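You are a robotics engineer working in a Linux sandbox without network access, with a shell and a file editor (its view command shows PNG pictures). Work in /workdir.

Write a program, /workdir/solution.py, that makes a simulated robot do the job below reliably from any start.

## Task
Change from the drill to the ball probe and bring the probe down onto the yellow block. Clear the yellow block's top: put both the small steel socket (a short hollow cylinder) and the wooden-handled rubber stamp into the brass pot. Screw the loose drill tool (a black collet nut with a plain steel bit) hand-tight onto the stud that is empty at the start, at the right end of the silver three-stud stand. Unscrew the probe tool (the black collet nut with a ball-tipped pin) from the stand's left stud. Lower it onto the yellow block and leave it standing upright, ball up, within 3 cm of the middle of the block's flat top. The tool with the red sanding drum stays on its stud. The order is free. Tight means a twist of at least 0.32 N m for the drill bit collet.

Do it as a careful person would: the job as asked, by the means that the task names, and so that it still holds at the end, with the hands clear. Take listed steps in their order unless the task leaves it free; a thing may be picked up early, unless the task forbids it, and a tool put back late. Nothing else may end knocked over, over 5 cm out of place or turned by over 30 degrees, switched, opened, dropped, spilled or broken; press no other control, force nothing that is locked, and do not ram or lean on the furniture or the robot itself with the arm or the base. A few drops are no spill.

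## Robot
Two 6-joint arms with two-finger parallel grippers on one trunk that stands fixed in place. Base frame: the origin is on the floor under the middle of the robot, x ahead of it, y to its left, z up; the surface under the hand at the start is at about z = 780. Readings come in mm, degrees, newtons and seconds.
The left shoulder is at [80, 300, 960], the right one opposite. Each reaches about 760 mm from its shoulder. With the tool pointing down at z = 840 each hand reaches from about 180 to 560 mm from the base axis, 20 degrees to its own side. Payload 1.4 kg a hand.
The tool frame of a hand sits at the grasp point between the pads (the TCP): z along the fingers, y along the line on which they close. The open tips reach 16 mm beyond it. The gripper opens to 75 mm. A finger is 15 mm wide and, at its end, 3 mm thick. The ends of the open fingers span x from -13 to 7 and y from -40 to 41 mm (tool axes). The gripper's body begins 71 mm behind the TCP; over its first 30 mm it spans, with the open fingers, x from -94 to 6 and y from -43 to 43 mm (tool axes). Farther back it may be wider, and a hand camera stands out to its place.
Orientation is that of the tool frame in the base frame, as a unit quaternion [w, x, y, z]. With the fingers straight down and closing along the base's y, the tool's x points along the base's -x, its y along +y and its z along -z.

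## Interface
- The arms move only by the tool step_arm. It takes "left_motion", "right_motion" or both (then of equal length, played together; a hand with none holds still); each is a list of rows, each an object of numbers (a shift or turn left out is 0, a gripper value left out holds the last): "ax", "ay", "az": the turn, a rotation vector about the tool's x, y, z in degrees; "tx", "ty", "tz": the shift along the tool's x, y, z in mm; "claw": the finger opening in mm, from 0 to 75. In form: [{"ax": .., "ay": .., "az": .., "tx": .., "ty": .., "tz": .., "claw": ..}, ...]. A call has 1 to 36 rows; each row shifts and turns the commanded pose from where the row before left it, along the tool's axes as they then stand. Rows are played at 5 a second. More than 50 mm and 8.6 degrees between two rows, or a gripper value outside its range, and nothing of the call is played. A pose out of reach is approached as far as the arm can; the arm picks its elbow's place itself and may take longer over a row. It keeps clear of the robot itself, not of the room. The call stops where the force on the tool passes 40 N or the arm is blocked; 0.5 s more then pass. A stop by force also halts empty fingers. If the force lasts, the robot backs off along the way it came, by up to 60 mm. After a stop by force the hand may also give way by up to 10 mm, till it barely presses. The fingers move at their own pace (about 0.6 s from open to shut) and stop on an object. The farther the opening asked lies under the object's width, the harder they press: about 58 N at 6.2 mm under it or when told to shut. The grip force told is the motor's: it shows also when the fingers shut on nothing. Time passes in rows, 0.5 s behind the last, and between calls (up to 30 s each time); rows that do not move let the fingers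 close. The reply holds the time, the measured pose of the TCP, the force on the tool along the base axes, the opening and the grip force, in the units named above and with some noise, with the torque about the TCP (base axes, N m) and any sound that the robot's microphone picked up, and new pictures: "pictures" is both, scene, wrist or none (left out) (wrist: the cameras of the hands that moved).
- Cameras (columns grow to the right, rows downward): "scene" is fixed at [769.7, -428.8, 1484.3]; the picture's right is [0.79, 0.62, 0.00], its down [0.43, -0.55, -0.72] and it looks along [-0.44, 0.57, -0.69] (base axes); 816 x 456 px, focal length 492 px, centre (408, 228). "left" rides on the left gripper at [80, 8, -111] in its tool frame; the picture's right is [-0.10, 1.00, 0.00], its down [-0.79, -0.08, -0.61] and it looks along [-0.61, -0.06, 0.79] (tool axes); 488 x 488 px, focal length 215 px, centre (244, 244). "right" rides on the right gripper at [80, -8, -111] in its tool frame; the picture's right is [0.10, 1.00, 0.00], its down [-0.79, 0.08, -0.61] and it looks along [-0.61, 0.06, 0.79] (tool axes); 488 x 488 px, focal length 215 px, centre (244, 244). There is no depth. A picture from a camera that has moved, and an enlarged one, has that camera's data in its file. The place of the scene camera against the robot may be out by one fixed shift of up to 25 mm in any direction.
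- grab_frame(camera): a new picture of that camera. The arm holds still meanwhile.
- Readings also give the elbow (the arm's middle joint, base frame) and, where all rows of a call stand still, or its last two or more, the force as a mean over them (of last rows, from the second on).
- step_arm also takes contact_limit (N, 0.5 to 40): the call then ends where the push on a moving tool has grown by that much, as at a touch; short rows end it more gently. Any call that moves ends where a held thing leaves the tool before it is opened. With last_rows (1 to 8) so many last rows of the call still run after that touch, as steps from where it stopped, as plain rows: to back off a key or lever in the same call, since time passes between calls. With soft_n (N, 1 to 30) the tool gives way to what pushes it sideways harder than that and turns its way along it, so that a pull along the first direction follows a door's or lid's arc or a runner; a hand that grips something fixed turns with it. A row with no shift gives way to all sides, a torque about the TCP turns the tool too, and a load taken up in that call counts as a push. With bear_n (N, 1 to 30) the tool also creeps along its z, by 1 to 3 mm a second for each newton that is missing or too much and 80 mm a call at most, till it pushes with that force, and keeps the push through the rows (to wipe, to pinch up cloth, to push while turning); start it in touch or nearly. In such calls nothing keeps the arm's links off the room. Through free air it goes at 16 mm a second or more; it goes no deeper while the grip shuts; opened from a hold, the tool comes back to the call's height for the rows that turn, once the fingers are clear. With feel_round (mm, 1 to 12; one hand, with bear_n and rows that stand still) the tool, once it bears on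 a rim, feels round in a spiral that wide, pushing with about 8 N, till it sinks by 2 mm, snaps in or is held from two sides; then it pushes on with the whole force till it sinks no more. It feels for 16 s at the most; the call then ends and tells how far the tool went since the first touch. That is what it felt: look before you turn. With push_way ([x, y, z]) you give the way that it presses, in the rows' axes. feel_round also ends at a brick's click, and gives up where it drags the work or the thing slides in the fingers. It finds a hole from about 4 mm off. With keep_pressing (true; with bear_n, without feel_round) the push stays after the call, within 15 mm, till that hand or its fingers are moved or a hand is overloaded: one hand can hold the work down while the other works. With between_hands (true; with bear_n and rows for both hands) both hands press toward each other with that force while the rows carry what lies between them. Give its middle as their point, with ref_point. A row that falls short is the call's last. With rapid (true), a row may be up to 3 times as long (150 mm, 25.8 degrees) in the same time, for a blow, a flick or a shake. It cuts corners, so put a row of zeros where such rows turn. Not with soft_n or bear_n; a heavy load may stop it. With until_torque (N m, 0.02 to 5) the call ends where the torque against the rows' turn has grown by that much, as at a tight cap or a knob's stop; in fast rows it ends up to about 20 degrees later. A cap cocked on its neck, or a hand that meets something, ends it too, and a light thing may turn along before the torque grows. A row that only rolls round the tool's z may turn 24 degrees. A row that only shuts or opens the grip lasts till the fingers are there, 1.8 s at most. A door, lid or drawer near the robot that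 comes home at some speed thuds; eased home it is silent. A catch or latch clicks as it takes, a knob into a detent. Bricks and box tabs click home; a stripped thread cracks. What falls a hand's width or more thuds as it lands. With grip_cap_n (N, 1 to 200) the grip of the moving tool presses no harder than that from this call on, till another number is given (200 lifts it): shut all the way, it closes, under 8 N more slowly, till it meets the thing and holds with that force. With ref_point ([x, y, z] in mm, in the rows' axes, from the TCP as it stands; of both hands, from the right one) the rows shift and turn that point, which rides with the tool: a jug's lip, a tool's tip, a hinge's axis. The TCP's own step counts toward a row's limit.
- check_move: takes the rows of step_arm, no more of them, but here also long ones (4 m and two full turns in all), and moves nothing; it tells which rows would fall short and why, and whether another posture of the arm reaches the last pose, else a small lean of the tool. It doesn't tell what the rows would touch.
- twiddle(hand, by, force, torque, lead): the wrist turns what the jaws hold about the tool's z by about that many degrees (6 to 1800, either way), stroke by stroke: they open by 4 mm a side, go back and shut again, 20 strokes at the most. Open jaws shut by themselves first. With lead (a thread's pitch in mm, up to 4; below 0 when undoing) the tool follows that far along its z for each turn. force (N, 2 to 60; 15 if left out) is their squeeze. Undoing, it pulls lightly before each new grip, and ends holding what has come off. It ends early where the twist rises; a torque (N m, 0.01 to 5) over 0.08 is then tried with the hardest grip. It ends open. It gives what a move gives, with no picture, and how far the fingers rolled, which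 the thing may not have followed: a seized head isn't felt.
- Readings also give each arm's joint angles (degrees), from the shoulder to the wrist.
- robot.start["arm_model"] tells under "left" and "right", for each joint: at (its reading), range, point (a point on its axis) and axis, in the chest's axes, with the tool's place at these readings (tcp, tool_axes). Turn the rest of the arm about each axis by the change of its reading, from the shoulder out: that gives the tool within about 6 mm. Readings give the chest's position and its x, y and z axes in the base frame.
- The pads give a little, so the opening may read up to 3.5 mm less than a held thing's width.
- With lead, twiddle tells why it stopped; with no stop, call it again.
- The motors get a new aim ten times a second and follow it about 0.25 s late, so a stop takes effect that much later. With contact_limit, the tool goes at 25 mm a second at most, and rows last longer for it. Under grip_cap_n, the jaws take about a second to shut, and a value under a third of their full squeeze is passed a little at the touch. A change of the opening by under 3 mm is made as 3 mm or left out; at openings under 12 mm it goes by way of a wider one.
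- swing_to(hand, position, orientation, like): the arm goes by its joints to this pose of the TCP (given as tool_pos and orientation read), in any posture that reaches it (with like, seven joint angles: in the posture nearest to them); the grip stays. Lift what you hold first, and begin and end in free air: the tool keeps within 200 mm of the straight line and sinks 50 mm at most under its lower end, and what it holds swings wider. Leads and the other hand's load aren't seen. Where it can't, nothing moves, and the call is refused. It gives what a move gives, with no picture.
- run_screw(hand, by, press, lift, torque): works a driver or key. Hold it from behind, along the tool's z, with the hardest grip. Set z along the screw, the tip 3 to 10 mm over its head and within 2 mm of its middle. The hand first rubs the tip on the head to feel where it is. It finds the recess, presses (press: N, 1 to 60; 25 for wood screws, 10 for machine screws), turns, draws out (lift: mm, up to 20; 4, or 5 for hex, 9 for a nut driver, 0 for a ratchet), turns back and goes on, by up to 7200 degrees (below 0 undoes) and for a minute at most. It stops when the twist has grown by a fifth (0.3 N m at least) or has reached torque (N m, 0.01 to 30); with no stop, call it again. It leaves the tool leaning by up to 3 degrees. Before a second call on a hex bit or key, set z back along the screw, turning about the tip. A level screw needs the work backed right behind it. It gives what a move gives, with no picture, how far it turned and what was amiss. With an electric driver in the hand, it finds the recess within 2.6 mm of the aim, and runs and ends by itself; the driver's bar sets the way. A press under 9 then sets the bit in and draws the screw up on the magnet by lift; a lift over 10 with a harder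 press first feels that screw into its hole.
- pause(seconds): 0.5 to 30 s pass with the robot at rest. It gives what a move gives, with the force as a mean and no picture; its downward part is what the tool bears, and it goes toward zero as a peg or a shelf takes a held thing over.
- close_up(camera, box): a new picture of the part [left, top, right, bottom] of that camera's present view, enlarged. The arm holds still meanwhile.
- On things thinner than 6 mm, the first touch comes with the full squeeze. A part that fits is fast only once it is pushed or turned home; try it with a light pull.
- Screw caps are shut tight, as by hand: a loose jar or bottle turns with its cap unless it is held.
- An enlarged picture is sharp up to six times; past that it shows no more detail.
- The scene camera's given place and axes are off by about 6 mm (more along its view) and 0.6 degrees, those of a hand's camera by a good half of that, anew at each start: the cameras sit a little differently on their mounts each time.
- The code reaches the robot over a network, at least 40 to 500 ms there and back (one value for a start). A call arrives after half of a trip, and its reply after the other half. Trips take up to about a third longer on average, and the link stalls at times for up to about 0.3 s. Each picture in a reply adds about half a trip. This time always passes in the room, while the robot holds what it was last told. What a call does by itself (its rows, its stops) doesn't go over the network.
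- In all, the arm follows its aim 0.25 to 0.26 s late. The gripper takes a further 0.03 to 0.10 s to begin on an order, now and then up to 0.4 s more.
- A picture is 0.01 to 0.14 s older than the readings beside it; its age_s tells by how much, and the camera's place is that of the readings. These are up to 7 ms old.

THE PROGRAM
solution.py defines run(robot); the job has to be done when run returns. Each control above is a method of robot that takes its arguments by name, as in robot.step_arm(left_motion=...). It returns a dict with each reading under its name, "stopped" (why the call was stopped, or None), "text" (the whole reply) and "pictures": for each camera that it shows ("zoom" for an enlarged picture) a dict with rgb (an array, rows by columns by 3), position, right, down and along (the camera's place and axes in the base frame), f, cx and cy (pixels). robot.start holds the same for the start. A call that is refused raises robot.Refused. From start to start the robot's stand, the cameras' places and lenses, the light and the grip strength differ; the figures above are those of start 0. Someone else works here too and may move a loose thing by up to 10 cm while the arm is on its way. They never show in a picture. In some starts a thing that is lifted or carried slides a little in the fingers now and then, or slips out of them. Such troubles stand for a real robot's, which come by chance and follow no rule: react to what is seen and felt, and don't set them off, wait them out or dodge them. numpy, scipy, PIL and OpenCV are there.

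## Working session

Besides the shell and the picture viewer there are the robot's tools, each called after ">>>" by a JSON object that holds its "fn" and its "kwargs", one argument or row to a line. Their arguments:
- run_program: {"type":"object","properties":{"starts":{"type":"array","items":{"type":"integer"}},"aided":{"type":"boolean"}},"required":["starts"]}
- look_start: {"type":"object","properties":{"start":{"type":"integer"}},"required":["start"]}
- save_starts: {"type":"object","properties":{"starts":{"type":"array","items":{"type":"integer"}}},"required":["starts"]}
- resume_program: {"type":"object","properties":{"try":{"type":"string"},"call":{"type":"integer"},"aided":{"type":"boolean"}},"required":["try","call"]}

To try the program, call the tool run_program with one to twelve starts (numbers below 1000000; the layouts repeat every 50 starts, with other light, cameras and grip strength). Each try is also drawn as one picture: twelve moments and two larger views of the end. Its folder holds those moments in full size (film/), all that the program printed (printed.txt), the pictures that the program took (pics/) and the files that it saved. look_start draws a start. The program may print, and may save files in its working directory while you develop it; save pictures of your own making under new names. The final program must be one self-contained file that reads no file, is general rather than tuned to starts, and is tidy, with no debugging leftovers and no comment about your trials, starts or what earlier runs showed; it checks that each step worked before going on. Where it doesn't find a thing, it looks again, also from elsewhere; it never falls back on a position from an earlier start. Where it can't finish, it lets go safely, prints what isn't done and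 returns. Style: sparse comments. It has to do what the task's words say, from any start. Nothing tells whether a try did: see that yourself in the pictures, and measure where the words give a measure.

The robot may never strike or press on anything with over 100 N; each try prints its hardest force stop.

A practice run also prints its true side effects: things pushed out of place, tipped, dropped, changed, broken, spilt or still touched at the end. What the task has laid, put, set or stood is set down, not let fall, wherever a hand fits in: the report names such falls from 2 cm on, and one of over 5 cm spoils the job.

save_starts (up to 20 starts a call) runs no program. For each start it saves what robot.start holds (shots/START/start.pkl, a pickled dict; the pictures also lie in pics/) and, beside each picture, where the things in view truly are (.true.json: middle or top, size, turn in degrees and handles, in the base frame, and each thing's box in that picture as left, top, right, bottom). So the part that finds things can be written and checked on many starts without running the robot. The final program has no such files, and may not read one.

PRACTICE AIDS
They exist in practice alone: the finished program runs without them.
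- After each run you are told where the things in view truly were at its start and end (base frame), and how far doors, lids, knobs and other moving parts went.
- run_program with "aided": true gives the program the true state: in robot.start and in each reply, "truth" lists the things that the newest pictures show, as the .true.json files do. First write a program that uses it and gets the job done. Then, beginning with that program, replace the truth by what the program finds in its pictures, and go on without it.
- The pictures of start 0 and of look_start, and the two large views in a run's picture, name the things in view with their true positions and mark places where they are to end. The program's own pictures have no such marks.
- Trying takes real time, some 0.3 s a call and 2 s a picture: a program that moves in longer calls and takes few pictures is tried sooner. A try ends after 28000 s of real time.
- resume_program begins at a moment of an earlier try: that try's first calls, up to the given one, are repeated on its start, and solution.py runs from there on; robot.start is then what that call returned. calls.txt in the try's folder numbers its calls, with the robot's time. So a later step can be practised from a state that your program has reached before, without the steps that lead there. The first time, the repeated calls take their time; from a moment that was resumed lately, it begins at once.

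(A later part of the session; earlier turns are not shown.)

```bash
cd /workdir; cat src/e_job.py | sed -n 1,330p
```

```text
# ---------------------------------------------------------------- the job

ASIDES, AROUND, SLANTS = range(-48, 49, 12), range(-120, 121, 12), range(20, 66, 5)
TIGHT = 0.62


class Grasp(NamedTuple):
    cost: float
    pose: Pose
    heading: float
    tilt: float
    hold: Hold


def holding(place, hold, heading, tilt):
    """Hand pose with the pads on a thing that rests at a place."""
    R = swing(Z, place.axis) @ aimed(heading, tilt)
    return Pose(place @ (hold.ahead, 0, hold.height) - R @ hold.pad, R)


class Job(Cell):
    def take_stock(self):
        views = self.survey()
        if not self.find_block(views):
            raise Trouble("the yellow block was not found")
        for thing, near, reach in ((self.stamp, self.top.p, 140), (self.socket, self.top.p, 140),
                                   (self.pot, self.stand.pose.p, 400), (self.drill, self.stand.pose.p, 350)):
            matches = [match for view in views for match in self.spot(thing, view, near, reach, thing.stances[:1])]
            thing.pose = best_first([(SEEN, None), *matches])[0][1]

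    def sight(self, arm, thing, reach):
        """Looks at a thing from where the hand is and updates its pose."""
        share, pose = self.refind(thing, arm.look(thing.pose @ thing.centre, thing.size + reach), thing.pose, reach)
        thing.lost = share <= SEEN
        thing.pose = thing.pose if thing.lost else pose
        return not thing.lost

    def confirm(self, arm, thing, reach):
        before = thing.pose.p
        if not self.sight(arm, thing, reach) or norm(thing.pose.p - before) > 20:
            raise Moved(f"the {thing.name} was not where it had been")

    def sight_on_stand(self, arm, thing, place):
        """Corrects the stand's place by a close look at a stud or at the tool on it."""
        share, pose = self.refind(thing, arm.look(place @ thing.centre, thing.size + 18), place, 14, 2)
        if share <= SEEN:
            raise Trouble(f"the {thing.name} does not show on the stand")
        self.stand.pose = self.stand.pose + (pose.p - place.p)

    def offset_on_stud(self, arm):
        """How far the held nut, resting on the right stud, is off its middle; both are measured in one picture."""
        view = arm.look(self.seat(-1).p, 32)
        view.blockers.remove(self.drill)
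        self.drill.pose = fit(self.drill, self.drill.pose, view, [3, 3, 0.3, 1, 1, 0.01])[0]
        arm.grip = arm.pose.inv @ self.drill.pose
        guess = Pose((*self.seat(-1).p[:2], self.drill.pose.p[2] - THREAD), self.stand.pose.R)
        seat = fit(self.stud, guess, view, [3, 3, 0.1] + [0.01] * 3, [self.drill])[0]
        self.stand.pose = self.stand.pose + (seat.p - self.seat(-1).p)
        return (self.drill.pose.p - seat.p) * (1, 1, 0)

    def check_grip(self, arm):
        """Measures how the held thing sits in the fingers."""
        thing = arm.held
        view = arm.look_in_hand(arm.grip @ thing.centre, thing.size + 14)
        loose = 6 if thing is self.stamp else 1.5
        sd = [4, 1, 4, loose, 6, loose]
        pose, share, _ = fit(thing, arm.grip, view, sd, reaches=(5, 4, 3, 2, 1.2, 0.8))
        if share < SEEN + 0.2:
            places = np.array([(x, 0, z) for x, z in grid((0, 4), 18, 2)])
            attitudes = [arm.grip.turned_about(thing.hold.pad, lean * Y) for lean in range(-32, 33, 8)]
            share, pose, _ = detect(thing, view, places, attitudes, 2, sd, guesses=[pose])[0]
        if share > SEEN:
            arm.grip = pose

    def cameras(self, arm, point, distance, zenith):
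        """Ways to take a picture of a place, each from somewhere else."""
        yield from [eye.look for eye in self.arms if norm(eye.pose.p - point) < 200]
        self.park()
        yield self.look
        for eye, aside in (arm, 0), (arm, 30), (self.other(arm), 0):
            with suppress(Trouble):
                eye.travel(eye.viewpoint(point, distance, zenith, aside * arm.sign))
                yield eye.look

    def examine(self, thing, look, guess):
        """Tests a match on an enlarged picture and refines it along the surface."""
        thing.rest(guess.stance)
        view = look(guess.pose @ thing.centre, thing.size + 15)
        share, pose = self.refind(thing, view, guess.pose, 12, 4)
        return Match(share, Pose(view.cast(view.project(pose.p), guess.pose), pose.R), guess.stance)

    def find(self, thing, look, near, reach):
        """Searches a picture for the thing; gives the matches that hold when enlarged."""
        guesses = []
        for match in self.spot(thing, look(near, reach + thing.size), near, reach, thing.stances):
            if not any(norm(match.pose.p - guess.pose.p) < 10 and match.stance is guess.stance for guess in guesses):
                guesses.append(match)
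        return [match for guess in guesses[:5] if (match := self.examine(thing, look, guess)).share > SEEN + 0.1]

    def locate(self, arm, thing, near):
        """A match on which two cameras agree, since from one side a standing thing may pass for a lying one; or None."""
        clues = []
        for k, look in enumerate(self.cameras(arm, near, 300, 30)):
            pairs = [(min(clue.share, match.share), match) for clue in clues for match in [self.examine(thing, look, clue)]]
            if match := best_first([(SEEN + 0.1, None), *pairs])[0][1]:
                return match
            clues = best_first(clues + self.find(thing, look, near, 130 + 40 * k))[:4]
            if clues and self.in_pot(clues[0].pose):
                return clues[0]
        return clues[0] if clues and clues[0].share > SEEN + 0.3 else None

    def steel_in_pot(self, look):
        """Whether a picture shows sharp edges inside the pot, whose bare brass has none but around its floor."""
        view = look(self.pot.pose @ self.pot.centre, self.pot.size + 20)
        share, pot = self.refind(self.pot, view, self.pot.pose, 20)
        mouth = pot @ np.insert(grid((0, 0), POT.radius - 7, 1), 2, POT.top, axis=1)
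        floor = pot.inv @ view.cast(view.project(mouth), pot + POT_FLOOR * Z)
        unhidden = np.all([view.shows(mouth + 4 * way) for way in (X, -X, Y, -Y)], axis=0)
        sides = [view.sample(view.project(mouth[None] + way / 2))[0] for way in (X, -X, Y, -Y)]
        sharp = np.hypot(norm(sides[0] - sides[1]), norm(sides[2] - sides[3])) > 0.3
        return share > SEEN and (sharp & unhidden & (abs(norm(floor[:, :2]) - POT.profile[0, 0]) > 6)).sum() > 12

    def search(self, arm, thing):
        """Looks for a thing whose place is not known, with every camera if need be."""
        if self.holder(thing) or thing in self.things():
            return
        near = thing.pose.p if thing.pose else self.top.p if thing in (self.socket, self.stamp) else self.seat(-2).p
        near = np.r_[near[:2], TABLE + 30]
        sunk = thing is self.socket and self.in_pot(Pose(near))
        seen = sunk and any(map(self.steel_in_pot, self.cameras(arm, near, 230, 4)))
        if not seen and (match := self.locate(arm, thing, near)):
            thing.pose = match.pose
            thing.rest(match.stance)
        elif sunk:
            # No camera sees all of the pot's floor: a socket that left the fingers over the mouth and lies nowhere around is in.
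            thing.pose = self.pot.pose + POT_FLOOR * Z
        else:
            raise Trouble(f"the {thing.name} was not found")
        thing.lost = False

    # ------------------------------------------------------------ picking and placing

    def grasp_for(self, arm, thing, place, tilts, holds=()):
        """The steepest free grasp with one of the tilts and the first of the holds that has one; or None."""
        natural = arm.heading_to(place.p)
        for hold in holds or thing.stance.holds:
            asides = [wrap(bearing(place.R[:, 0]) + way - natural) for way in hold.ways] or ASIDES
            candidates = [(abs(tilt) + 0.15 * abs(aside), holding(place, hold, natural + aside, tilt), natural + aside, tilt)
                          for tilt, aside in itertools.product(tilts, asides)]
            if best := arm.choose(candidates, hold.width + 18, [thing], margin=hold.margin):
                return Grasp(*best, hold)
        return None

    def stand_for(self, arm, thing, grip, place, asides=AROUND):
        """The free hand pose that puts a thing held with that grip on a place with the least lean, or None."""
        natural, candidates = arm.heading_to(place.p), []
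        for aside, lean in itertools.product(asides, range(-thing.lean, thing.lean + 1, 5)):
            pose = upright(grip, place, natural + aside)
            candidates.append((0.15 * abs(aside) + 8 * abs(lean), pose.turned_about(place.p, -lean * pose.R @ Y) + abs(lean) / 4 * Z))
        best = arm.choose(candidates, thing.width + 14, [thing], margin=thing.hold.margin)

    def close_on(self, arm, thing):
        arm.claw(0)
        if abs(arm.opening - thing.width) > 4:
            arm.claw(thing.width + 18)
            raise Trouble(f"the fingers missed the {thing.name}")

    def pick(self, arm, thing, plan):
        first, thing.hold = thing.pose, plan.hold

        def grasp():
            return holding(thing.pose, plan.hold, plan.heading + first.twist_to(thing.pose)[5] * (not thing.standing), plan.tilt)

        arm.travel(arm.above(grasp(), thing.headroom), thing.width + 22)
        self.confirm(arm, thing, 30)
        arm.line(grasp() + 18 * Z, 10)
        arm.settle(grasp() + 15 * Z, 2, 3)
        self.confirm(arm, thing, 10)
        arm.sink(grasp())
        thing.lost = True
        self.close_on(arm, thing)
        arm.held, arm.grip, arm.source, thing.lost = thing, arm.pose.inv @ thing.pose, thing.pose, False
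        arm.line(arm.pose + 22 * Z, 6)
        self.check_grip(arm)

    def release(self, arm, wider, rise):
        thing, arm.held = arm.held, None
        thing.pose = arm.pose @ arm.grip
        arm.claw(arm.opening + wider)
        for _ in range(4):
            if arm.reads("grasp_force") > 10:
                arm.claw(arm.opening + 6)
        arm.through([arm.pose + 8 * Z, *(arm.above(arm.pose, up) for up in np.arange(16, rise, 12))])

    def touch_down(self, arm, way):
        made, lag = arm.feel(-way, 10)
        if made >= way:
            raise Trouble(f"the {arm.held.name} met no surface")
        arm.ease(min(lag, 12))

    def set_down(self, arm, place, asides=AROUND):
        """Puts the held thing on a place and sees that it rests there."""
        thing = arm.held

        def plan():
            if not self.is_free(thing, place) or not (pose := self.stand_for(arm, thing, arm.grip, place, asides)):
                raise Trouble(f"the {thing.name} cannot be set down at {place.p.round()}")
            return pose

        arm.travel(arm.above(plan(), 32))
        self.check_grip(arm)
        goal = plan()
        arm.line(goal + 21 * Z, 6)
        arm.settle(goal + 19 * Z, 3, 3)
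        self.touch_down(arm, 38)
        self.release(arm, 16, thing.headroom)
        thing.pose = Pose(thing.pose.p, swing(thing.pose.axis, place.axis) @ thing.pose.R)
        self.confirm(arm, thing, 15)

    def grasp_for_both(self, arm, thing, places, holds):
        """A grasp of the thing and the first of the places at which that grasp serves too; or None."""
        for hold in holds:
            tilts = np.arange(45, 66, 2.5) if hold is FINGERTIPS else SLANTS
            starts = [start for tilt in tilts if (start := self.grasp_for(arm, thing, thing.pose, [tilt], [hold]))]
            for place in places:
                ends = [self.grasp_for(arm, thing, place, [start.tilt], [hold]) for start in starts]
                if pairs := [(-max(start.cost, end.cost), start) for start, end in zip(starts, ends) if end]:
                    return best_first(pairs)[0][1], place
        return None

    def carry(self, arm, thing, places, holds=()):
        """Moves a thing to the first of the places that the arm can take it to; tells whether there was one."""
        if not self.holder(thing) and (found := self.grasp_for_both(arm, thing, places, holds or thing.stance.holds)):
            self.pick(arm, thing, found[0])
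            places = [found[1]]
        if possible := arm.held is thing and bool(places):
            self.set_down(arm, places[0])
        return possible

    def righting_grasp(self, arm, thing, pose, places):
        """A grasp of a lying thing from the side of its tip, and a place where the hand can then stand it; or None."""
        lying, hold = thing.stance, thing.stance.holds[0]
        for (way, tilt), place in itertools.product(((0, -45), (180, 45), (0, -35), (180, 55), (0, -55), (180, 35)), places):
            if plan := self.grasp_for(arm, thing, pose, [tilt], [hold._replace(ways=[way])]):
                if self.stand_for(arm, thing, plan.pose.inv @ pose @ lying.body, place):
                    return plan, place
        return None

    def stand_up(self, thing):
        """Stands a toppled thing on the bench beside the stand; if it lies the wrong way, it is first laid there crosswise."""
        self.let_go()
        for arm in sorted(self.arms, key=lambda arm: norm(thing.pose.p - arm.points[0])):
            places = [self.stand.pose @ Pose((15, arm.sign * y, 0)) for y in (215, 255, 185)]
            places = [Pose((*place.p[:2], TABLE)) for place in places if self.is_free(thing, place)]
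            if not self.righting_grasp(arm, thing, thing.pose, places):
                plan = self.grasp_for(arm, thing, thing.pose, range(-45, 66, 10))
                for place, aside in itertools.product(places * bool(plan), sorted(AROUND, key=abs)):
                    grip = plan.pose.inv @ thing.pose
                    if (pose := self.stand_for(arm, thing, grip, place, [aside])) and self.righting_grasp(arm, thing, pose @ grip, places):
                        self.pick(arm, thing, plan)
                        self.set_down(arm, place, [aside])
                        break
            if found := self.righting_grasp(arm, thing, thing.pose, places):
                self.pick(arm, thing, found[0])
                arm.grip, arm.source = arm.grip @ thing.stance.body, found[1]
                thing.rest(thing.stances[0])
                return self.set_down(arm, found[1])
        raise Trouble(f"the {thing.name} lies where it cannot be stood up")

    def places_on_block(self, thing):
        foot = thing.skin[thing.skin[:, 2] < 5][:, :2].max()
        places = [self.top @ Pose((*xy, 0)) for xy in grid((0, 0), 140, 12)]
        return [place for place in places if self.inside_ring(place.p) > max(foot - 8, 14)
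                and self.left.gap(place.p + np.outer((10, 30), Z), [thing, self.block]) > min(foot + 10, 35)]

    def pass_over(self, thing, tilts):
        """The left hand moves a thing to a place on the block where the right hand gets at it, if it can."""
        places = sorted(self.places_on_block(thing), key=lambda place: norm(place.p - self.right.points[0]))[:30]
        places = (place for place in places if self.grasp_for(self.right, thing, place, tilts))
        return self.carry(self.left, thing, list(itertools.islice(places, 8)))

    def make_way(self, thing):
        """The left hand moves the stamp off to its side of the block if it stands close to the thing."""
        if thing is self.stamp or self.stamp not in self.others(thing) or norm(self.stamp.pose.p - thing.pose.p) > 90:
            return False
        places = [place for place in self.places_on_block(self.stamp) if norm(place.p - thing.pose.p) > 100]
        return self.carry(self.left, self.stamp, sorted(places, key=lambda place: -place.p[1])[:20])

    def draw_in(self, thing):
        """Takes a socket that stands at the limit of reach by the fingertips and sets it nearer."""
        if thing is not self.socket or not thing.standing:
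            return False
        places = [place for place in self.places_on_block(thing) if place.p[0] < thing.pose.p[0] - 40]
        places.sort(key=lambda place: norm(place.p - thing.pose.p))
        return any(self.carry(arm, thing, places[::3], [FINGERTIPS]) for arm in self.arms)

    def fetch(self, thing, tilts):
        """Gets a thing into the right hand at one of the tilts."""
        if not thing.standing and thing is not self.socket:
            self.stand_up(thing)
        if self.right.held is thing:
            return
        for _ in range(5):
            if self.left.held is not thing and (plan := self.grasp_for(self.right, thing, thing.pose, tilts)):
                return self.pick(self.right, thing, plan)
            if not (self.pass_over(thing, tilts) or self.make_way(thing) or self.draw_in(thing)):
                break
        raise Trouble(f"the {thing.name} is out of reach")

    # ------------------------------------------------------------ threads

    def sweep(self, arm, thing, seat):
        """The rising headings of the longest free stroke around a seat."""
        natural = arm.heading_to(seat.p)
        runs = [[]]
        for heading in natural + np.arange(-104, 105, 8):
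            if arm.choose([(0, arm.upright(seat, heading))], thing.width + 14, [thing], 32):
                runs[-1].append(heading)
            else:
                runs.append([])
        run = max(runs, key=len)
        if len(run) < 6:
            raise Trouble(f"there is no room to turn the {thing.name}")
        return sorted(sorted(run, key=lambda heading: abs(heading - natural))[:16])

    def stroke(self, arm, seat, headings, **options):
        """Turns the hand around a seat from where it is to the last heading."""
```

```bash
cd /workdir; cat src/e_job.py | sed -n 330,600p
```

```text
        """Turns the hand around a seat from where it is to the last heading."""
        sense = np.sign(headings[-1] - headings[0])
        ahead = [heading for heading in headings if sense * (heading - arm.heading) > 3]
        return arm.through([arm.upright(seat, heading) for heading in ahead or headings[-1:]], **options)

    def grip_on_stud(self, arm, thing, k, heading):
        def over(height):
            return arm.upright(self.seat(k) + height * Z, heading)

        thing.pose = self.seat(k)
        arm.travel(arm.above(over(0), 90), thing.width + 22)
        self.sight_on_stand(arm, thing, self.seat(k))
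        arm.line(over(14), 10)
        self.sight_on_stand(arm, thing, self.seat(k))
        arm.line(over(0), 5)
        arm.settle(over(0), 1.5)
        thing.pose = self.seat(k)
        self.close_on(arm, thing)

    def regrip(self, arm, thing, seat, headings):
        arm.claw(thing.width + 16)
        slid = (arm.grip.inv @ thing.hold.pad)[2] - thing.hold.height
        arm.grip = arm.grip @ Pose(max(0, slid - 3) * Z)
        self.stroke(arm, seat, headings[::-1])
        arm.settle(arm.upright(seat, headings[0]), 1.5, 3)
        self.close_on(arm, thing)

    def screw_on(self, arm, degrees):
        arm.through([arm.pose.turned_about(arm.pose @ arm.grip.p, -degrees * Z)])

    def comes_off(self, arm, pressed=0.0):
        """Pulls lightly at the gripped nut and tells whether it comes along."""
        start = arm.pose.p[2]
        asked = sum(arm.feel(9, 16 + pressed, 11 + pressed))
        if arm.pose.p[2] < start + 9:
            # On the very end of its thread, the nut could still come loose after the pull and drop off.
            self.screw_on(arm, 6)
        if not (off := arm.pose.p[2] >= start + 9):
            arm.line(arm.pose + (pressed - asked) * Z)
        return off

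    def unscrew(self, arm, thing, k, headings):
        height = 0.0
        for _ in range(36):
            self.stroke(arm, self.seat(k) + height * Z, headings)
            height = min(THREAD, height + PITCH * (headings[-1] - headings[0]) / 360)
            if self.comes_off(arm):
                arm.held = thing
                return
            self.regrip(arm, thing, self.seat(k) + height * Z, headings)
        raise Trouble(f"the {thing.name} did not come off")

    def start_thread(self, arm, headings):
        """Sets the nut on the right stud and turns it till it holds against a pull."""
        def over(height):
            return arm.upright(self.seat(-1) + height * Z, headings[0])

        arm.travel(over(32))
        self.check_grip(arm)
        arm.settle(over(24), 2.5, 3)
        self.sight_on_stand(arm, self.stud, self.seat(-1))
        for _ in range(8):
            arm.line(over(THREAD + 6), 5)
            arm.settle(over(THREAD + 4), 1.2, 4)
            lag = arm.feel(-16, 7)[1]
            for _ in range(3):
                offset = self.offset_on_stud(arm)
                if norm(offset) < 1.2 or norm(offset) > 5:
                    break
                arm.line(arm.pose + -offset)
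            if norm(offset) < 2:
                self.stroke(arm, self.seat(-1) + THREAD * Z, headings[:11])
                if not self.comes_off(arm, lag):
                    return arm.ease(lag)
            else:
                arm.line(arm.pose + (lag + 6) * Z)
            self.check_grip(arm)
        raise Trouble("the nut did not catch the thread")

    def tighten(self, arm):
        """Turns on in small steps till the twist, the joints' friction included, is well over what is asked."""
        twists = [0.0]
        while len(twists) < 16 and min(twists[-2:]) < TIGHT:
            self.screw_on(arm, 2.5)
            twists.append(arm.reads("moment")[2])
        return min(twists[-2:]) >= TIGHT

    def mount_drill(self):
        arm, drill = self.right, self.drill
        if self.mounted:
            return
        if not self.threaded:
            self.search(arm, drill)
            self.fetch(drill, SLANTS)
        headings, height = self.sweep(arm, drill, self.seat(-1))[::-1], 0.0
        if self.threaded:
            self.threaded, drill.lost = False, True
            self.grip_on_stud(arm, drill, -1, headings[0])
        else:
            self.start_thread(arm, headings)
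            height = THREAD
        self.threaded, arm.held, drill.pose, drill.lost = True, None, self.seat(-1), False
        for _ in range(36):
            stopped = self.stroke(arm, self.seat(-1) + height * Z, headings, until_torque=0.25)
            height = max(0, height - PITCH * (headings[0] - arm.heading) / 360)
            self.regrip(arm, drill, self.seat(-1) + height * Z, headings)
            if stopped and self.tighten(arm):
                break
        else:
            raise Trouble("the drill tool did not come tight")
        if height > THREAD / 2:
            self.unscrew(arm, drill, -1, headings[::-1])
            self.threaded = False
            raise Trouble("the nut jammed on the thread")
        arm.claw(drill.width + 18)
        arm.line(arm.above(arm.pose, 85))
        self.sight_on_stand(arm, drill, self.seat(-1))
        self.mounted = True

    def move_probe(self):
        arm, probe = self.left, self.probe
        if not self.unscrewed:
            if not (plan := self.grasp_for(arm, probe, self.top, SLANTS, [NUT_HOLD])):
                raise Trouble("there is no room for the probe tool on the block")
            arm.grip = holding(Pose(), NUT_HOLD, 0, plan.tilt).inv
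            headings = self.sweep(arm, probe, self.seat(1))
            self.grip_on_stud(arm, probe, 1, headings[0])
            self.unscrew(arm, probe, 1, headings)
            self.unscrewed = True
            self.check_grip(arm)
        self.search(arm, probe)
        if not probe.standing:
            self.stand_up(probe)
        if self.holder(probe) or norm(probe.pose.p - self.top.p) > 20:
            if not any(self.carry(arm, probe, [self.top]) for arm in self.arms):
                raise Trouble("the probe tool is out of reach")
        if norm(probe.pose.p - self.top.p) > 20:
            raise Trouble("the probe tool stands off the block's middle")

    # ------------------------------------------------------------ the pot

    def tilts_for_pot(self, thing):
        """The tilts of a grasp with which the right hand then reaches into the pot."""
        arm, over = self.right, self.pot.pose + 100 * Z
        least = next((tilt for tilt in SLANTS
                      if arm.solve(holding(over, thing.hold, arm.heading_to(over.p), tilt), 19) is not None), 55)
        return range(least, 61, 5) if thing is self.stamp else range((least - 10) * thing.standing, 56, 5)

    def socket_release(self, arm):
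        """The hand pose that has the socket lowest in the pot and near its far wall."""
        load, natural = arm.grip @ self.socket.skin, arm.heading_to(self.pot.pose.p)
        body = np.vstack([load, arm.body(arm.opening + 6)])
        for drop in range(0, 70, 3):
            candidates = []
            for tilt, aside, out in itertools.product(range(20, 66, 3), (-12, 0, 12), range(8, 25, 4)):
                R = aimed(natural + aside, tilt)
                spot = self.pot.pose.p + turn(Z * (natural + aside)) @ (out * X)
                pose = Pose(spot - (load @ R.T).mean(0) * (1, 1, 0) + (POT_FLOOR + drop - (load @ R.T)[:, 2].min()) * Z, R)
                gap = min(thing.distance(pose @ body) - 6 * (thing is self.stamp) for thing in (self.pot, self.stamp) if thing.pose)
                if gap > 3.5:
                    candidates.append((-4 * gap - 0.8 * out, pose))
            if best := arm.choose(candidates, arm.opening + 6, [self.pot], 60):
                return best[1]
        raise Trouble("the pot is out of reach")

    def stamp_release(self, arm):
        """The hand pose that stands the stamp in the pot's taper."""
        natural, candidates = arm.heading_to(self.pot.pose.p), []
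        place = self.pot.pose + STAMP_SEAT * Z
        for aside, lean in itertools.product(range(-36, 37, 6), (0, 4, 8)):
            pose = arm.upright(place, natural + aside)
            candidates.append((0.1 * abs(aside) + 4 * lean, pose.turned_about(place.p, -lean * pose.R @ Y)))
        if not (best := arm.choose(candidates, self.stamp.width + 10, rise=75)):
            raise Trouble("the pot is out of reach")
        return best[1]

    def put_in_pot(self, thing):
        arm, pot = self.right, self.pot
        self.search(arm, pot)
        self.search(arm, thing)
        if not self.holder(thing) and self.in_pot(thing.pose):
            return
        self.fetch(thing, self.tilts_for_pot(thing))
        release = self.stamp_release if thing is self.stamp else self.socket_release

        def over_rim(pose, gap):
            return arm.above(pose, pot.pose.p[2] + POT.top + gap - (pose @ arm.grip @ thing.skin)[:, 2].min())

        arm.travel(over_rim(release(arm), 30))
        self.check_grip(arm)
        self.confirm(arm, pot, 25)
        goal = release(arm)
        arm.line(over_rim(goal, 12), 8)
        arm.settle(over_rim(goal, 8), 2, 3)
        self.confirm(arm, pot, 8)
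        goal = release(arm)
        arm.settle(over_rim(goal, 4), 1.5)
        if thing is self.stamp:
            arm.line(goal + 22 * Z, 6)
            self.touch_down(arm, 52)
        else:
            arm.line(goal + 6 * Z, 6)
            arm.settle(goal, 2, 3)
        self.release(arm, 10 if thing is self.stamp else 5, 110)
        thing.lost = True
        self.sight(arm, pot, 15)
        self.search(arm, pot)
        self.search(arm, thing)
        if not self.in_pot(thing.pose):
            raise Trouble(f"the {thing.name} is not in the pot")

    # ------------------------------------------------------------ attempts

    def back_off(self):
        for arm in self.arms:
            if arm.away:
                if not arm.held and arm.reads("grasp_force") > 10:
                    arm.claw(arm.opening + 16)
                arm.line(arm.above(arm.pose, min(60, TABLE + 160 - arm.pose.p[2])), 10)

    def let_go(self):
        """Sets down what a hand still holds: where it came from, else on the block."""
        for arm in filter(lambda arm: arm.held, self.arms):
            for place in [arm.source] * bool(arm.source) + [self.top @ Pose((*xy, 0)) for xy in grid((0, 0), 50, 25)]:
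                with suppress(Trouble):
                    if arm.held:
                        self.set_down(arm, place)

    def review(self):
        """With the hands clear, sees whether the stamp and the probe tool still are where they were left."""
        self.park()
        for thing in self.stamp, self.probe:
            if thing in self.things():
                thing.lost = self.examine(thing, self.look, Match(0, thing.pose, thing.stance)).share <= SEEN

    def attempt(self, step, *arguments):
        """Runs a step till it works; gives the last trouble if it never does."""
        patience, reason = 10, None
        while patience > 0:
            try:
                step(*arguments)
                return None
            except Exception as trouble:
                patience, reason = patience - (1 if isinstance(trouble, Moved) else 2), trouble
            with suppress(Trouble, self.robot.Refused):
                self.back_off()
                if patience < 7 and step != self.let_go:
                    self.let_go()
        return reason


def run(robot):
    job = Job(robot)
    steps = {"screw the drill tool onto the right stud": [job.mount_drill],
             "put the socket into the pot": [job.put_in_pot, job.socket],
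             "put the stamp into the pot": [job.put_in_pot, job.stamp],
             "stand the probe tool on the block": [job.move_probe]}
    unready, troubles = job.attempt(job.take_stock), {}
    # The second round takes up only what is left undone.
    for close in job.review, job.park:
        for name, step in steps.items():
            troubles[name] = unready or job.attempt(*step)
            job.attempt(job.let_go)
        job.attempt(close)
    for name, trouble in troubles.items():
        if trouble:
            print(f"Not done: {name} ({trouble}).")
```

```bash
cd /workdir; cat src/d_cell.py; cat dev/dbg.py; cat dev/t7.py; cat dev/sol_dev.py
```

```text
# ---------------------------------------------------------------- the work place

SEEN = 0.5
NUT_HOLD = Hold(13, 41.5)
FINGERTIPS = Hold(22.5, 17.8, pad=(-1, 0, 14), margin=3)


class Match(NamedTuple):
    """The share of a thing's outline that a picture shows, and how the thing rests."""
    share: float
    pose: Pose
    stance: Stance


def ring_spots(*circles):
    return np.vstack([Lathe.circle(r, z, 99)[0] for r, z in circles])


class Cell:
    """The robot and what is known of the things in front of it."""

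    def __init__(self, robot):
        self.robot, self.reading = robot, dict(robot.start)
        self.scene, self.scene_shift = View(self.reading["pictures"]["scene"]), np.zeros(3)
        self.arms = self.left, self.right = Arm(self, "left"), Arm(self, "right")
        studs = [(STUD, k * STUD_PITCH * Y) for k in (-1, 0, 1)]
        self.stand = Thing("stand", [PLATE, *studs, (DRUM, NUT_SEAT * Z)], [BRICK], Stance(ring_spots((4, NUT_SEAT + 60))))
        self.stud = Thing("stud", [(STUD, -NUT_SEAT * Z)], [STEEL], Stance(ring_spots((8, -14))))
        self.probe = Thing("probe tool", [PROBE], [BLACK, DARK], Stance(ring_spots((17, 6)), (NUT_HOLD, Hold(33, 26))), lean=25)
        self.drill = Thing("drill tool", [DRILL], [BLACK, DARK], Stance(ring_spots((13, 10)), (NUT_HOLD,)), lean=25)
        self.pot = Thing("brass pot", [POT], [BRASS], Stance(ring_spots((25, 20), (25, 60))))
        self.socket = Thing("socket", [SOCKET], [STEEL], Stance(ring_spots((4, 28)), (Hold(17, 17.8),)))
        wood = np.vstack([ring_spots((8, 62)), [(0, y, 10) for y in range(-24, 25, 6)]])
        self.stamp = Thing("stamp", STAMP, [WOOD], Stance(wood, (Hold(62, 31.5, pad=(-4, 0, 5)),), range(0, 180, 12)))
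        self.probe.may_lie(12, 9)
        self.drill.may_lie(8, 9)
        self.socket.may_lie(0, 14, Hold(10.5, 28, (90, 270)))
        self.stamp.may_lie(0, 62)
        self.stamp.may_lie(17, 62, Hold(55, 31.2, (0, 180), ahead=-43), roll=90)
        self.block, self.top, self.rim = None, None, None
        self.threaded, self.mounted, self.unscrewed, self.surveys = False, False, False, 0

    def call(self, control, **arguments):
        reply = getattr(self.robot, control)(**arguments)
        self.reading.update(reply)
        return reply

    def other(self, arm):
        return self.left if arm is self.right else self.right

    def holder(self, thing):
        return next((arm for arm in self.arms if arm.held is thing), None)

    def park(self):
        for arm in self.arms:
            arm.park()

    def things(self):
        known = self.stand, self.probe, self.drill, self.pot, self.socket, self.stamp, self.block
        return [thing for thing in known if thing and thing.pose and not thing.lost and not self.holder(thing)]

    def others(self, thing):
        return [other for other in self.things() if other not in (thing, self.block)]

    def picture(self, camera, wide, point, reach):
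        if point is not None:
            half = wide.extent / 2 * np.clip(2 * reach * wide.scale(point) / wide.extent[1], 1 / 6, 1)
            middle = np.clip(wide.project(point), half, wide.extent - half)
            corners = np.r_[middle - half, middle + half].round().astype(int).tolist()
            if half[1] < 0.46 * wide.extent[1]:
                return self.call("close_up", camera=camera, box=corners)["pictures"]["zoom"]
        return self.call("grab_frame", camera=camera)["pictures"][camera]

    def look(self, point, reach):
        """A picture from the scene camera."""
        view = View(self.picture("scene", self.scene, point - self.scene_shift, reach))
        view.pose = view.pose + self.scene_shift
        return view

    def seat(self, k):
        return self.stand.pose @ Pose((0, k * STUD_PITCH, NUT_SEAT))

    def find_stand(self, view):
        """The stand's pose in a view, with the probe tool still on it, and the information of that fit; or None."""
        if self.stand.pose:
            cells, yaws = grid(self.stand.pose.p, 60, 5), bearing(self.stand.pose.R[:, 0]) + np.arange(-9, 10, 3)
        else:
            cells, yaws = grid(view.cast(view.c - (0, 100), Pose(TABLE * Z)), 350, 5), range(-32, 33, 4)
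        full = Thing("stand", [*self.stand.parts, (PROBE, STUD_PITCH * Y + NUT_SEAT * Z)], upright=self.stand.stance)
        places = np.array([(*xy, TABLE + dz) for xy in cells for dz in (-14, 0, 14)])
        attitudes = [Pose(R=turn(Z * yaw)) for yaw in yaws]
        share, pose, info = detect(full, view, places, attitudes, 7, [30] * 3 + [6] * 3, colour=self.stand.colours)[0]
        return (pose, info) if share > SEEN else None

    def sight_stand(self, arm, goal, point=None):
        """Takes a picture and, if it shows the stand, recalibrates on it."""
        arm.travel(goal)
        arm.calibrate_mount()
        view = arm.look(point, 190)
        if not (found := self.find_stand(view)):
            return False
        pose, info = found
        spread = np.linalg.inv(info / 10 + 1e-6 * np.eye(6)) + np.diag([1.5] * 3 + [0.25] * 3) ** 2
        arm.fixes.append((arm.joints, view.pose.inv @ pose, np.linalg.cholesky(np.linalg.inv(spread)).T))
        self.calibrate(self.stand.pose or pose)
        return True

    def calibrate(self, guess):
        """Solves for the stand's place and both arms' errors so that all sightings agree."""
        def stand(x):
            return Pose((*x[:2], TABLE), turn(Z * x[2]))

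        def misses(x):
            rows = []
            for arm, error in zip(self.arms, x[3:].reshape(2, 9)):
                rows.append(error / (0.6, 0.8, 1, 2, 2, 3.5, 4, 4, 5))
                rows += [weight @ stand(x).twist_to(arm.forward(q, error)[0] @ arm.mount @ seen)
                         for q, seen, weight in arm.fixes]
            return np.concatenate(rows)

        x = least_squares(misses, np.r_[guess.p[:2], bearing(guess.R[:, 0]), self.left.error, self.right.error]).x
        self.left.error, self.right.error = x[3:].reshape(2, 9)
        self.stand.pose = stand(x)
        self.probe.pose = self.seat(1)

    def survey(self):
        """Calibrates each arm on the stand and gives views of the bench behind it."""
        views, aside = [], (0, -14, 14)[self.surveys % 3]
        self.surveys += 1
        for arm in self.arms:
            arm.calibrate_mount()
            if arm.pose.p[2] < TABLE + 150:
                arm.line(arm.above(arm.pose + -40 * X, 60), 30)
            points = [np.array([x, y, TABLE]) for x, y in ((500, 0), (450, 150), (450, -150), (620, 0))]
            if self.stand.pose:
                points.insert(0, self.stand.pose.p + 30 * Z)
            if not any(self.sight_stand(arm, arm.viewpoint(point, 360, 32, aside)) for point in points):
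                raise Trouble("the stand was not found")
            point = self.stand.pose.p + 30 * Z
            self.sight_stand(arm, arm.viewpoint(point, 270, 42, aside - 10 * arm.sign), point)
            point = self.stand.pose @ (130, 0, 20)
            self.sight_stand(arm, arm.viewpoint(point, 350, 48 - abs(aside) / 2, aside))
            views.append((arm, arm.joints, arm.look(point + 40 * X, 230)))
            arm.park()
        if found := self.find_stand(self.look(self.stand.pose.p, 250)):
            self.scene_shift = self.scene_shift + self.stand.pose.p - found[0].p
        for arm, q, view in views:
            view.blockers[0].pose = arm.forward(q)[0]
            view.pose = view.blockers[0].pose @ arm.mount
        return [view for *_, view in views]

    def find_block(self, views):
        """Finds the block's top as the plane on which its black ring agrees between the two views."""
        rings = [ring_pixels(view, self.things()) for view in views]
        if min(map(len, rings)) < 300:
            return False
        middle = np.mean([view.cast(ring, Pose((TABLE + 55) * Z)).mean(0) for view, ring in zip(views, rings)], axis=0)
        trees = [cKDTree(ring) for ring in rings]

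        def plane(x):
            return Pose((*middle[:2], x[0]), turn((*x[1:], 0)))

        def gaps(x):
            return np.concatenate([trees[1 - k].query(views[1 - k].project(views[k].cast(rings[k][::5], plane(x))))[0] for k in (0, 1)])

        guesses = itertools.product(TABLE + np.arange(20, 110, 4.0), (-4, 0, 4), (0,))
        best = minimize(lambda x: np.log1p(gaps(x) ** 2 / 4).mean(), min(guesses, key=lambda x: gaps(x).clip(max=8).mean()), method="Powell")
        top, agree = plane(best.x), gaps(best.x) < 2
        if agree.mean() < 0.6:
            return False
        ring = top.inv @ np.vstack([view.cast(ring[::5], top) for view, ring in zip(views, rings)])[agree]
        outline = cv2.convexHull(ring[:, :2].astype(np.float32))
        moments = cv2.moments(outline)
        centre = np.array([moments["m10"], moments["m01"], 0]) / moments["m00"]
        self.top, self.rim = top @ Pose(centre), outline[:, 0] - centre[:2].astype(np.float32)
        edge = cv2.approxPolyDP(self.rim, 2, True)[:, 0]
        corners = [self.top @ np.c_[edge + unit(edge) * wider, np.full(len(edge), z)] for wider, z in ((16, 0), (32, -15), (38, -70))]
        self.block = Thing("yellow block", [Hull(np.vstack(corners))], pose=Pose())
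        return True

    def inside_ring(self, point):
        return cv2.pointPolygonTest(self.rim, (self.top.inv @ point)[:2].tolist(), True)

    def in_pot(self, pose):
        return bool(self.pot.pose) and norm((pose.p - self.pot.pose.p)[:2]) < POT.radius - 5

    def on_stand(self, pose):
        return any(norm(pose.p - self.seat(k).p) < 12 for k in (-1, 1))

    def is_free(self, thing, place, gap=2):
        return all(other.distance(place @ thing.skin) > gap for other in self.others(thing))

    def play_of(self, thing, pose):
        """How far a thing may be turned from a pose, about x, y and z."""
        askew = not thing.standing or thing is self.stamp and self.in_pot(pose)
        tilt = 0.01 if self.on_stand(pose) else 6 if askew else 1
        return tilt, tilt, 15 if len(thing.stance.yaws) > 1 else 0.01

    def grounds(self, thing, near, reach, step):
        """The surfaces on which a thing may rest, each with its places around a point."""
        def places(plane):
            return plane @ np.pad(grid(plane.inv @ near, reach, step), ((0, 0), (0, 1)))

        def over_block(P):
            return np.array([self.inside_ring(p) for p in P])

        table = Pose(TABLE * Z)
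        yield table, (P := places(table))[over_block(P) < -35]
        if thing is not self.pot:
            yield self.top, (P := places(self.top))[over_block(P) > -15]
        if thing in (self.drill, self.probe) and thing.standing:
            seat = self.seat(1 if thing is self.probe else -1) + THREAD * Z
            yield seat, (P := places(seat))[norm(P - seat.p) < 8]
        if thing is self.stamp and self.pot.pose:
            seat = self.pot.pose + STAMP_SEAT * Z
            yield seat, (P := places(seat))[norm(P - seat.p) < 18]

    def spot(self, thing, view, near, reach, stances):
        """Where a view may show the thing, the best match first."""
        matches, before = [], thing.stance
        for stance in stances:
            thing.rest(stance)
            step = float(np.clip(reach / 25, 1.5, thing.size / 7))
            for plane, places in self.grounds(thing, near, reach, step):
                others = self.others(thing) + [self.block] * (plane is not self.top)
                attitudes = [Pose(R=plane.R @ turn(Z * yaw)) for yaw in stance.yaws]
                sd = [15, 15, 1, *self.play_of(thing, plane)]
                if len(places):
                    found = detect(thing, view, places, attitudes, step, sd, others, thing.colours, count=6, shown=0.7)
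                    matches += [Match(share, pose, stance) for share, pose, _ in found
                                if share > 0.3 and (self.in_pot(pose) or self.on_stand(pose) or self.is_free(thing, pose, -4))]
        thing.rest(before)
        return best_first(matches)

    def refind(self, thing, view, pose, reach, depth=2.5):
        """The share of the thing's outline that a view shows within reach of a pose, and its pose there."""
        step = max(1.5, reach / 12)
        places = np.array([(*xy, dz) for xy in grid((0, 0), reach, step) for dz in (-1.6 * depth, 0, 1.6 * depth)])
        sd = [8, 8, depth, *self.play_of(thing, pose)]
        attitudes = [pose @ Pose(R=turn(Z * yaw)) for yaw in (range(-36, 37, 12) if sd[5] > 1 else [0])]
        others = [other for other in self.others(thing) if other is not self.stand or not self.on_stand(pose)]
        return detect(thing, view, places, attitudes, step, sd, others, guesses=[pose], count=5)[0][:2]
"Development wrapper: logs calls, keeps pictures and fits."
import sys, pickle, time, traceback, numpy as np, cv2
import core
from core import *
np.set_printoptions(precision=1,suppress=True,linewidth=220)
LOG=open('log.txt','w',buffering=1)
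def log(*a): print(*a,file=LOG)
class Spy:
    def __init__(s,robot):
        s.r=robot; s.start=robot.start; s.Refused=robot.Refused; s.n=0; s.truth={t['name']:t for t in robot.start.get('truth',[])}; s.calls=[]
    def __getattr__(s,name):
        def f(**k):
            r=getattr(s.r,name)(**k); s.n+=1
            for t in r.get('truth',[]): s.truth[t['name']]=t
            h='left' if 'left_motion' in k or k.get('hand')=='left' or k.get('camera')=='left' else 'right'
            rows=k.get(h+'_motion',[]); o={a:b for a,b in k.items() if not a.endswith('motion')}
            ex=[l for l in r['text'].split('\n') if not l.startswith(('left_','right_','time_s','chest','left joints','right joints','(truth','truth'))]
            if name in('close_up','grab_frame'): log(f'#{s.n} {name} {o}')
            else: log(f"#{s.n} t={r.get('time_s')} {name} {h[0]} n={len(rows)} {[round(x['claw'],1) for x in rows if 'claw' in x] or ''} {o or ''} p={r.get(h+'_tool_pos')} F={r.get(h+'_contact_force')} M={r.get(h+'_moment')} w={r.get(h+'_grip_width')} g={r.get(h+'_grasp_force')}",*([f"STOP {r['stopped']}"] if r['stopped'] else []),*[e[:400] for e in ex])
            s.calls.append((name,k,r))
            return r
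        return f
N=[0]
def overlay(view,P,tag):
    im=np.clip(np.exp(view.log)-20,0,255); im=(255*(im/255)**.75).astype(np.uint8)
    for u,v in view.project(P).round().astype(int):
        if 0<=v<im.shape[0] and 0<=u<im.shape[1]: im[v,u]=(0,255,0)
    N[0]+=1; cv2.imwrite(f'fit{N[0]:03d}_{tag}.jpg',im[...,::-1],[1,93])
def show(thing,pose,view,tag=''):
    overlay(view,thing.outline(pose,view.pose.p,.8)[0] if pose else np.zeros((0,3)),thing.name.split()[0]+tag)
_detect=core.detect
def detect(thing,view,*a,**k):
    t=time.process_time(); R=_detect(thing,view,*a,**k); r=R[0]; show(thing,r[1],view)
    log(f'   detect[{N[0]}] {thing.name}{"" if thing.standing else " lying"}',*( [r[1].p,turn_of(r[1].R)] if r[1] else []),'share %.2f'%r[0],'%.1fs'%(time.process_time()-t)); return R
core.detect=detect
_ff=core.find_fingers
def find_fingers(view,w):
    r=_ff(view,w); log('   fingers',r[0],'%.2f'%r[1]); return r
core.find_fingers=find_fingers
def wrap_run(body):
    def run(robot):
        s=Spy(robot)
        try: body(s)
        except BaseException: log(traceback.format_exc()); print(traceback.format_exc()[-400:])
        finally:
            for n,k,r in s.calls: r.pop('text',None)
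            pickle.dump((dict(robot.start),s.calls),open('calls.pkl','wb'))
    return run
_fit=core.fit
def fit(thing,pose,views,*a,**k):
    r=_fit(thing,pose,views,*a,**k)
    if sys._getframe(1).f_code.co_name not in ('detect',):
        show(thing,r[0],views,'fit'); log(f'   fit[{N[0]}] {thing.name}',r[0].p,turn_of(r[0].R),'moved',pose.twist_to(r[0]),'share %.2f'%r[1])
    return r
core.fit=fit
def tr(robot,name):
    t=robot.truth[name]; return {k:t[k] for k in t if k in('centre','yaw','tilt','foot_top_z')}
def save(c,name):
    r,c.robot=c.robot,None; rd=c.reading; c.reading={k:v for k,v in rd.items() if k!='pictures'}
    pickle.dump(c,open(f'{name}.pkl','wb')); c.robot,c.reading=r,rd; log('SAVED',name,'after call',getattr(r,'n',None))
def load(path,robot):
    c=pickle.load(open(path,'rb')); c.robot=robot; c.reading.update(robot.start); return c
TH='stand probe drill pot socket stamp'.split()
def dump(c,path):
    pk=lambda p: p and (p.p,p.R)
    idx=lambda t: [s is t.stance for s in t.stances].index(True) if hasattr(t,'stances') else 0
    pickle.dump(dict(things={k:(pk(t.pose),t.lost,idx(t),getattr(t,'width',0)) for k in TH for t in [getattr(c,k)]},top=pk(c.top),rim=c.rim,block=c.block.parts[0][0].corners,flags=(c.threaded,c.unscrewed),shift=getattr(c,'scene_shift',np.zeros(3)),
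      arms=[(a.error,a.lead,pk(a.mount),a.away,next((k for k in TH if getattr(c,k) is a.held),None),pk(a.grip)) for a in c.arms]),open(path,'wb'))
def restore(run,name,robot):
    class R: pass
    r=R(); r.start=pickle.load(open(f'/workdir/runs/{run}/calls.pkl','rb'))[0]; c=core.Job(r); c.robot=robot; c.reading.update(robot.start)
    d=pickle.load(open(name if '/' in name else f'/workdir/runs/{run}/{name}.pkl','rb')); P=lambda p:p and Pose(*p)
    for k,(p,lost,i,w) in d['things'].items(): t=getattr(c,k); t.pose,t.lost=P(p),lost; t.rest(t.stances[i]); t.hold=min(t.stance.holds,key=lambda h:abs(h.width-w))
    c.top,c.rim,(c.threaded,c.unscrewed),c.scene_shift=P(d['top']),d['rim'],d['flags'],d['shift']; c.block=Thing('yellow block',[Hull(d['block'])],pose=Pose())
    for a,(e,l,m,aw,h,g) in zip(c.arms,d['arms']): a.error,a.lead,a.mount,a.away,a.held,a.grip=e,l,P(m),aw,h and getattr(c,h),P(g)
    return c
def trace(cls,name):
    f=getattr(cls,name)
    def g(self,*a,**k):
        if name!='feel': log(f'X> {name}',*[x.name for x in a if isinstance(x,Thing)],*[x for x in a if isinstance(x,(int,float))])
        if name in('put_in_pot','move_probe','mount_drill','pick','set_down','release','search','stand_up'): dump(self,f'state_{getattr(self.robot,"n",0):03d}.pkl')
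        t=time.process_time()
        try: r=f(self,*a,**k)
        except Trouble as e: log(f'X! {name}: {e}'); raise
        except Exception: log('X! BUG',traceback.format_exc()); raise
        if name=='feel' and a[0]>0: return r
        if name in ('comes_off','tighten','offset_on_stud','check_grip','feel'): log('X<',name,np.array(r,float) if r is not None else None)
        if name.endswith('_release'):
            arm=a[0]; log('X<',name,r.p-self.pot.pose.p,'tilt %.0f'%angle(r.axis,-Z),'low %.0f'%((r@arm.grip@arm.held.skin)[:,2].min()-784),'%.1fs'%(time.process_time()-t))
        return r
    setattr(cls,name,g)
for n in 'take_stock mount_drill put_in_pot move_probe pick set_down search pass_over start_thread unscrew grip_on_stud back_off tighten offset_on_stud socket_release stamp_release release let_go stand_up carry'.split():
    if hasattr(core.Job,n): trace(core.Job,n)
trace(core.Arm,'feel')
_ex=core.Arm.expect
def expect(self,goal,within):
    d=norm(self.pose.p-goal.p)
    if d>.5*within: log('X~ expect %.1f of %.1f'%(d,within),sys._getframe(1).f_code.co_name,sys._getframe(2).f_code.co_name)
    _ex(self,goal,within)
core.Arm.expect=expect
import os,sys; os.chdir('/tmp'); sys.path.insert(0,'/workdir/dev')
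from dbg import *
from plan import virtual
start,calls=pickle.load(open('/workdir/runs/029_start76/calls.pkl','rb'))
class Rb: pass
rb=Rb(); rd=dict(start)
for n,k,r in calls[:219]: rd.update(r)
rb.start=rd; c=restore('029_start76','state_219',rb); t=c.stamp; virtual(c)
t.rest(t.stances[2]); t.pose=Pose((714,-41,780),turn(33*Z)); t.lost=False; a=c.right
print(c.grasp_for(a,t,t.pose,range(-45,66,10)))
for y in (215,255,185):
  pl=c.stand.pose@Pose((15,-y,0)); pl=Pose((*pl.p[:2],TABLE))
  for yaw in range(0,360,30):
    r=c.righting_grasp(a,t,pl@Pose(R=turn(yaw*Z)),[pl]); print(yaw,r and r[0].tilt,end='; ')
  print()
t0=time.time()
try: c.stand_up(t)
except Trouble as e: print(e)
print(time.time()-t0)
import sys; sys.path.insert(0,'/workdir/dev')
from dbg import *
import core
run=wrap_run(core.run)
```

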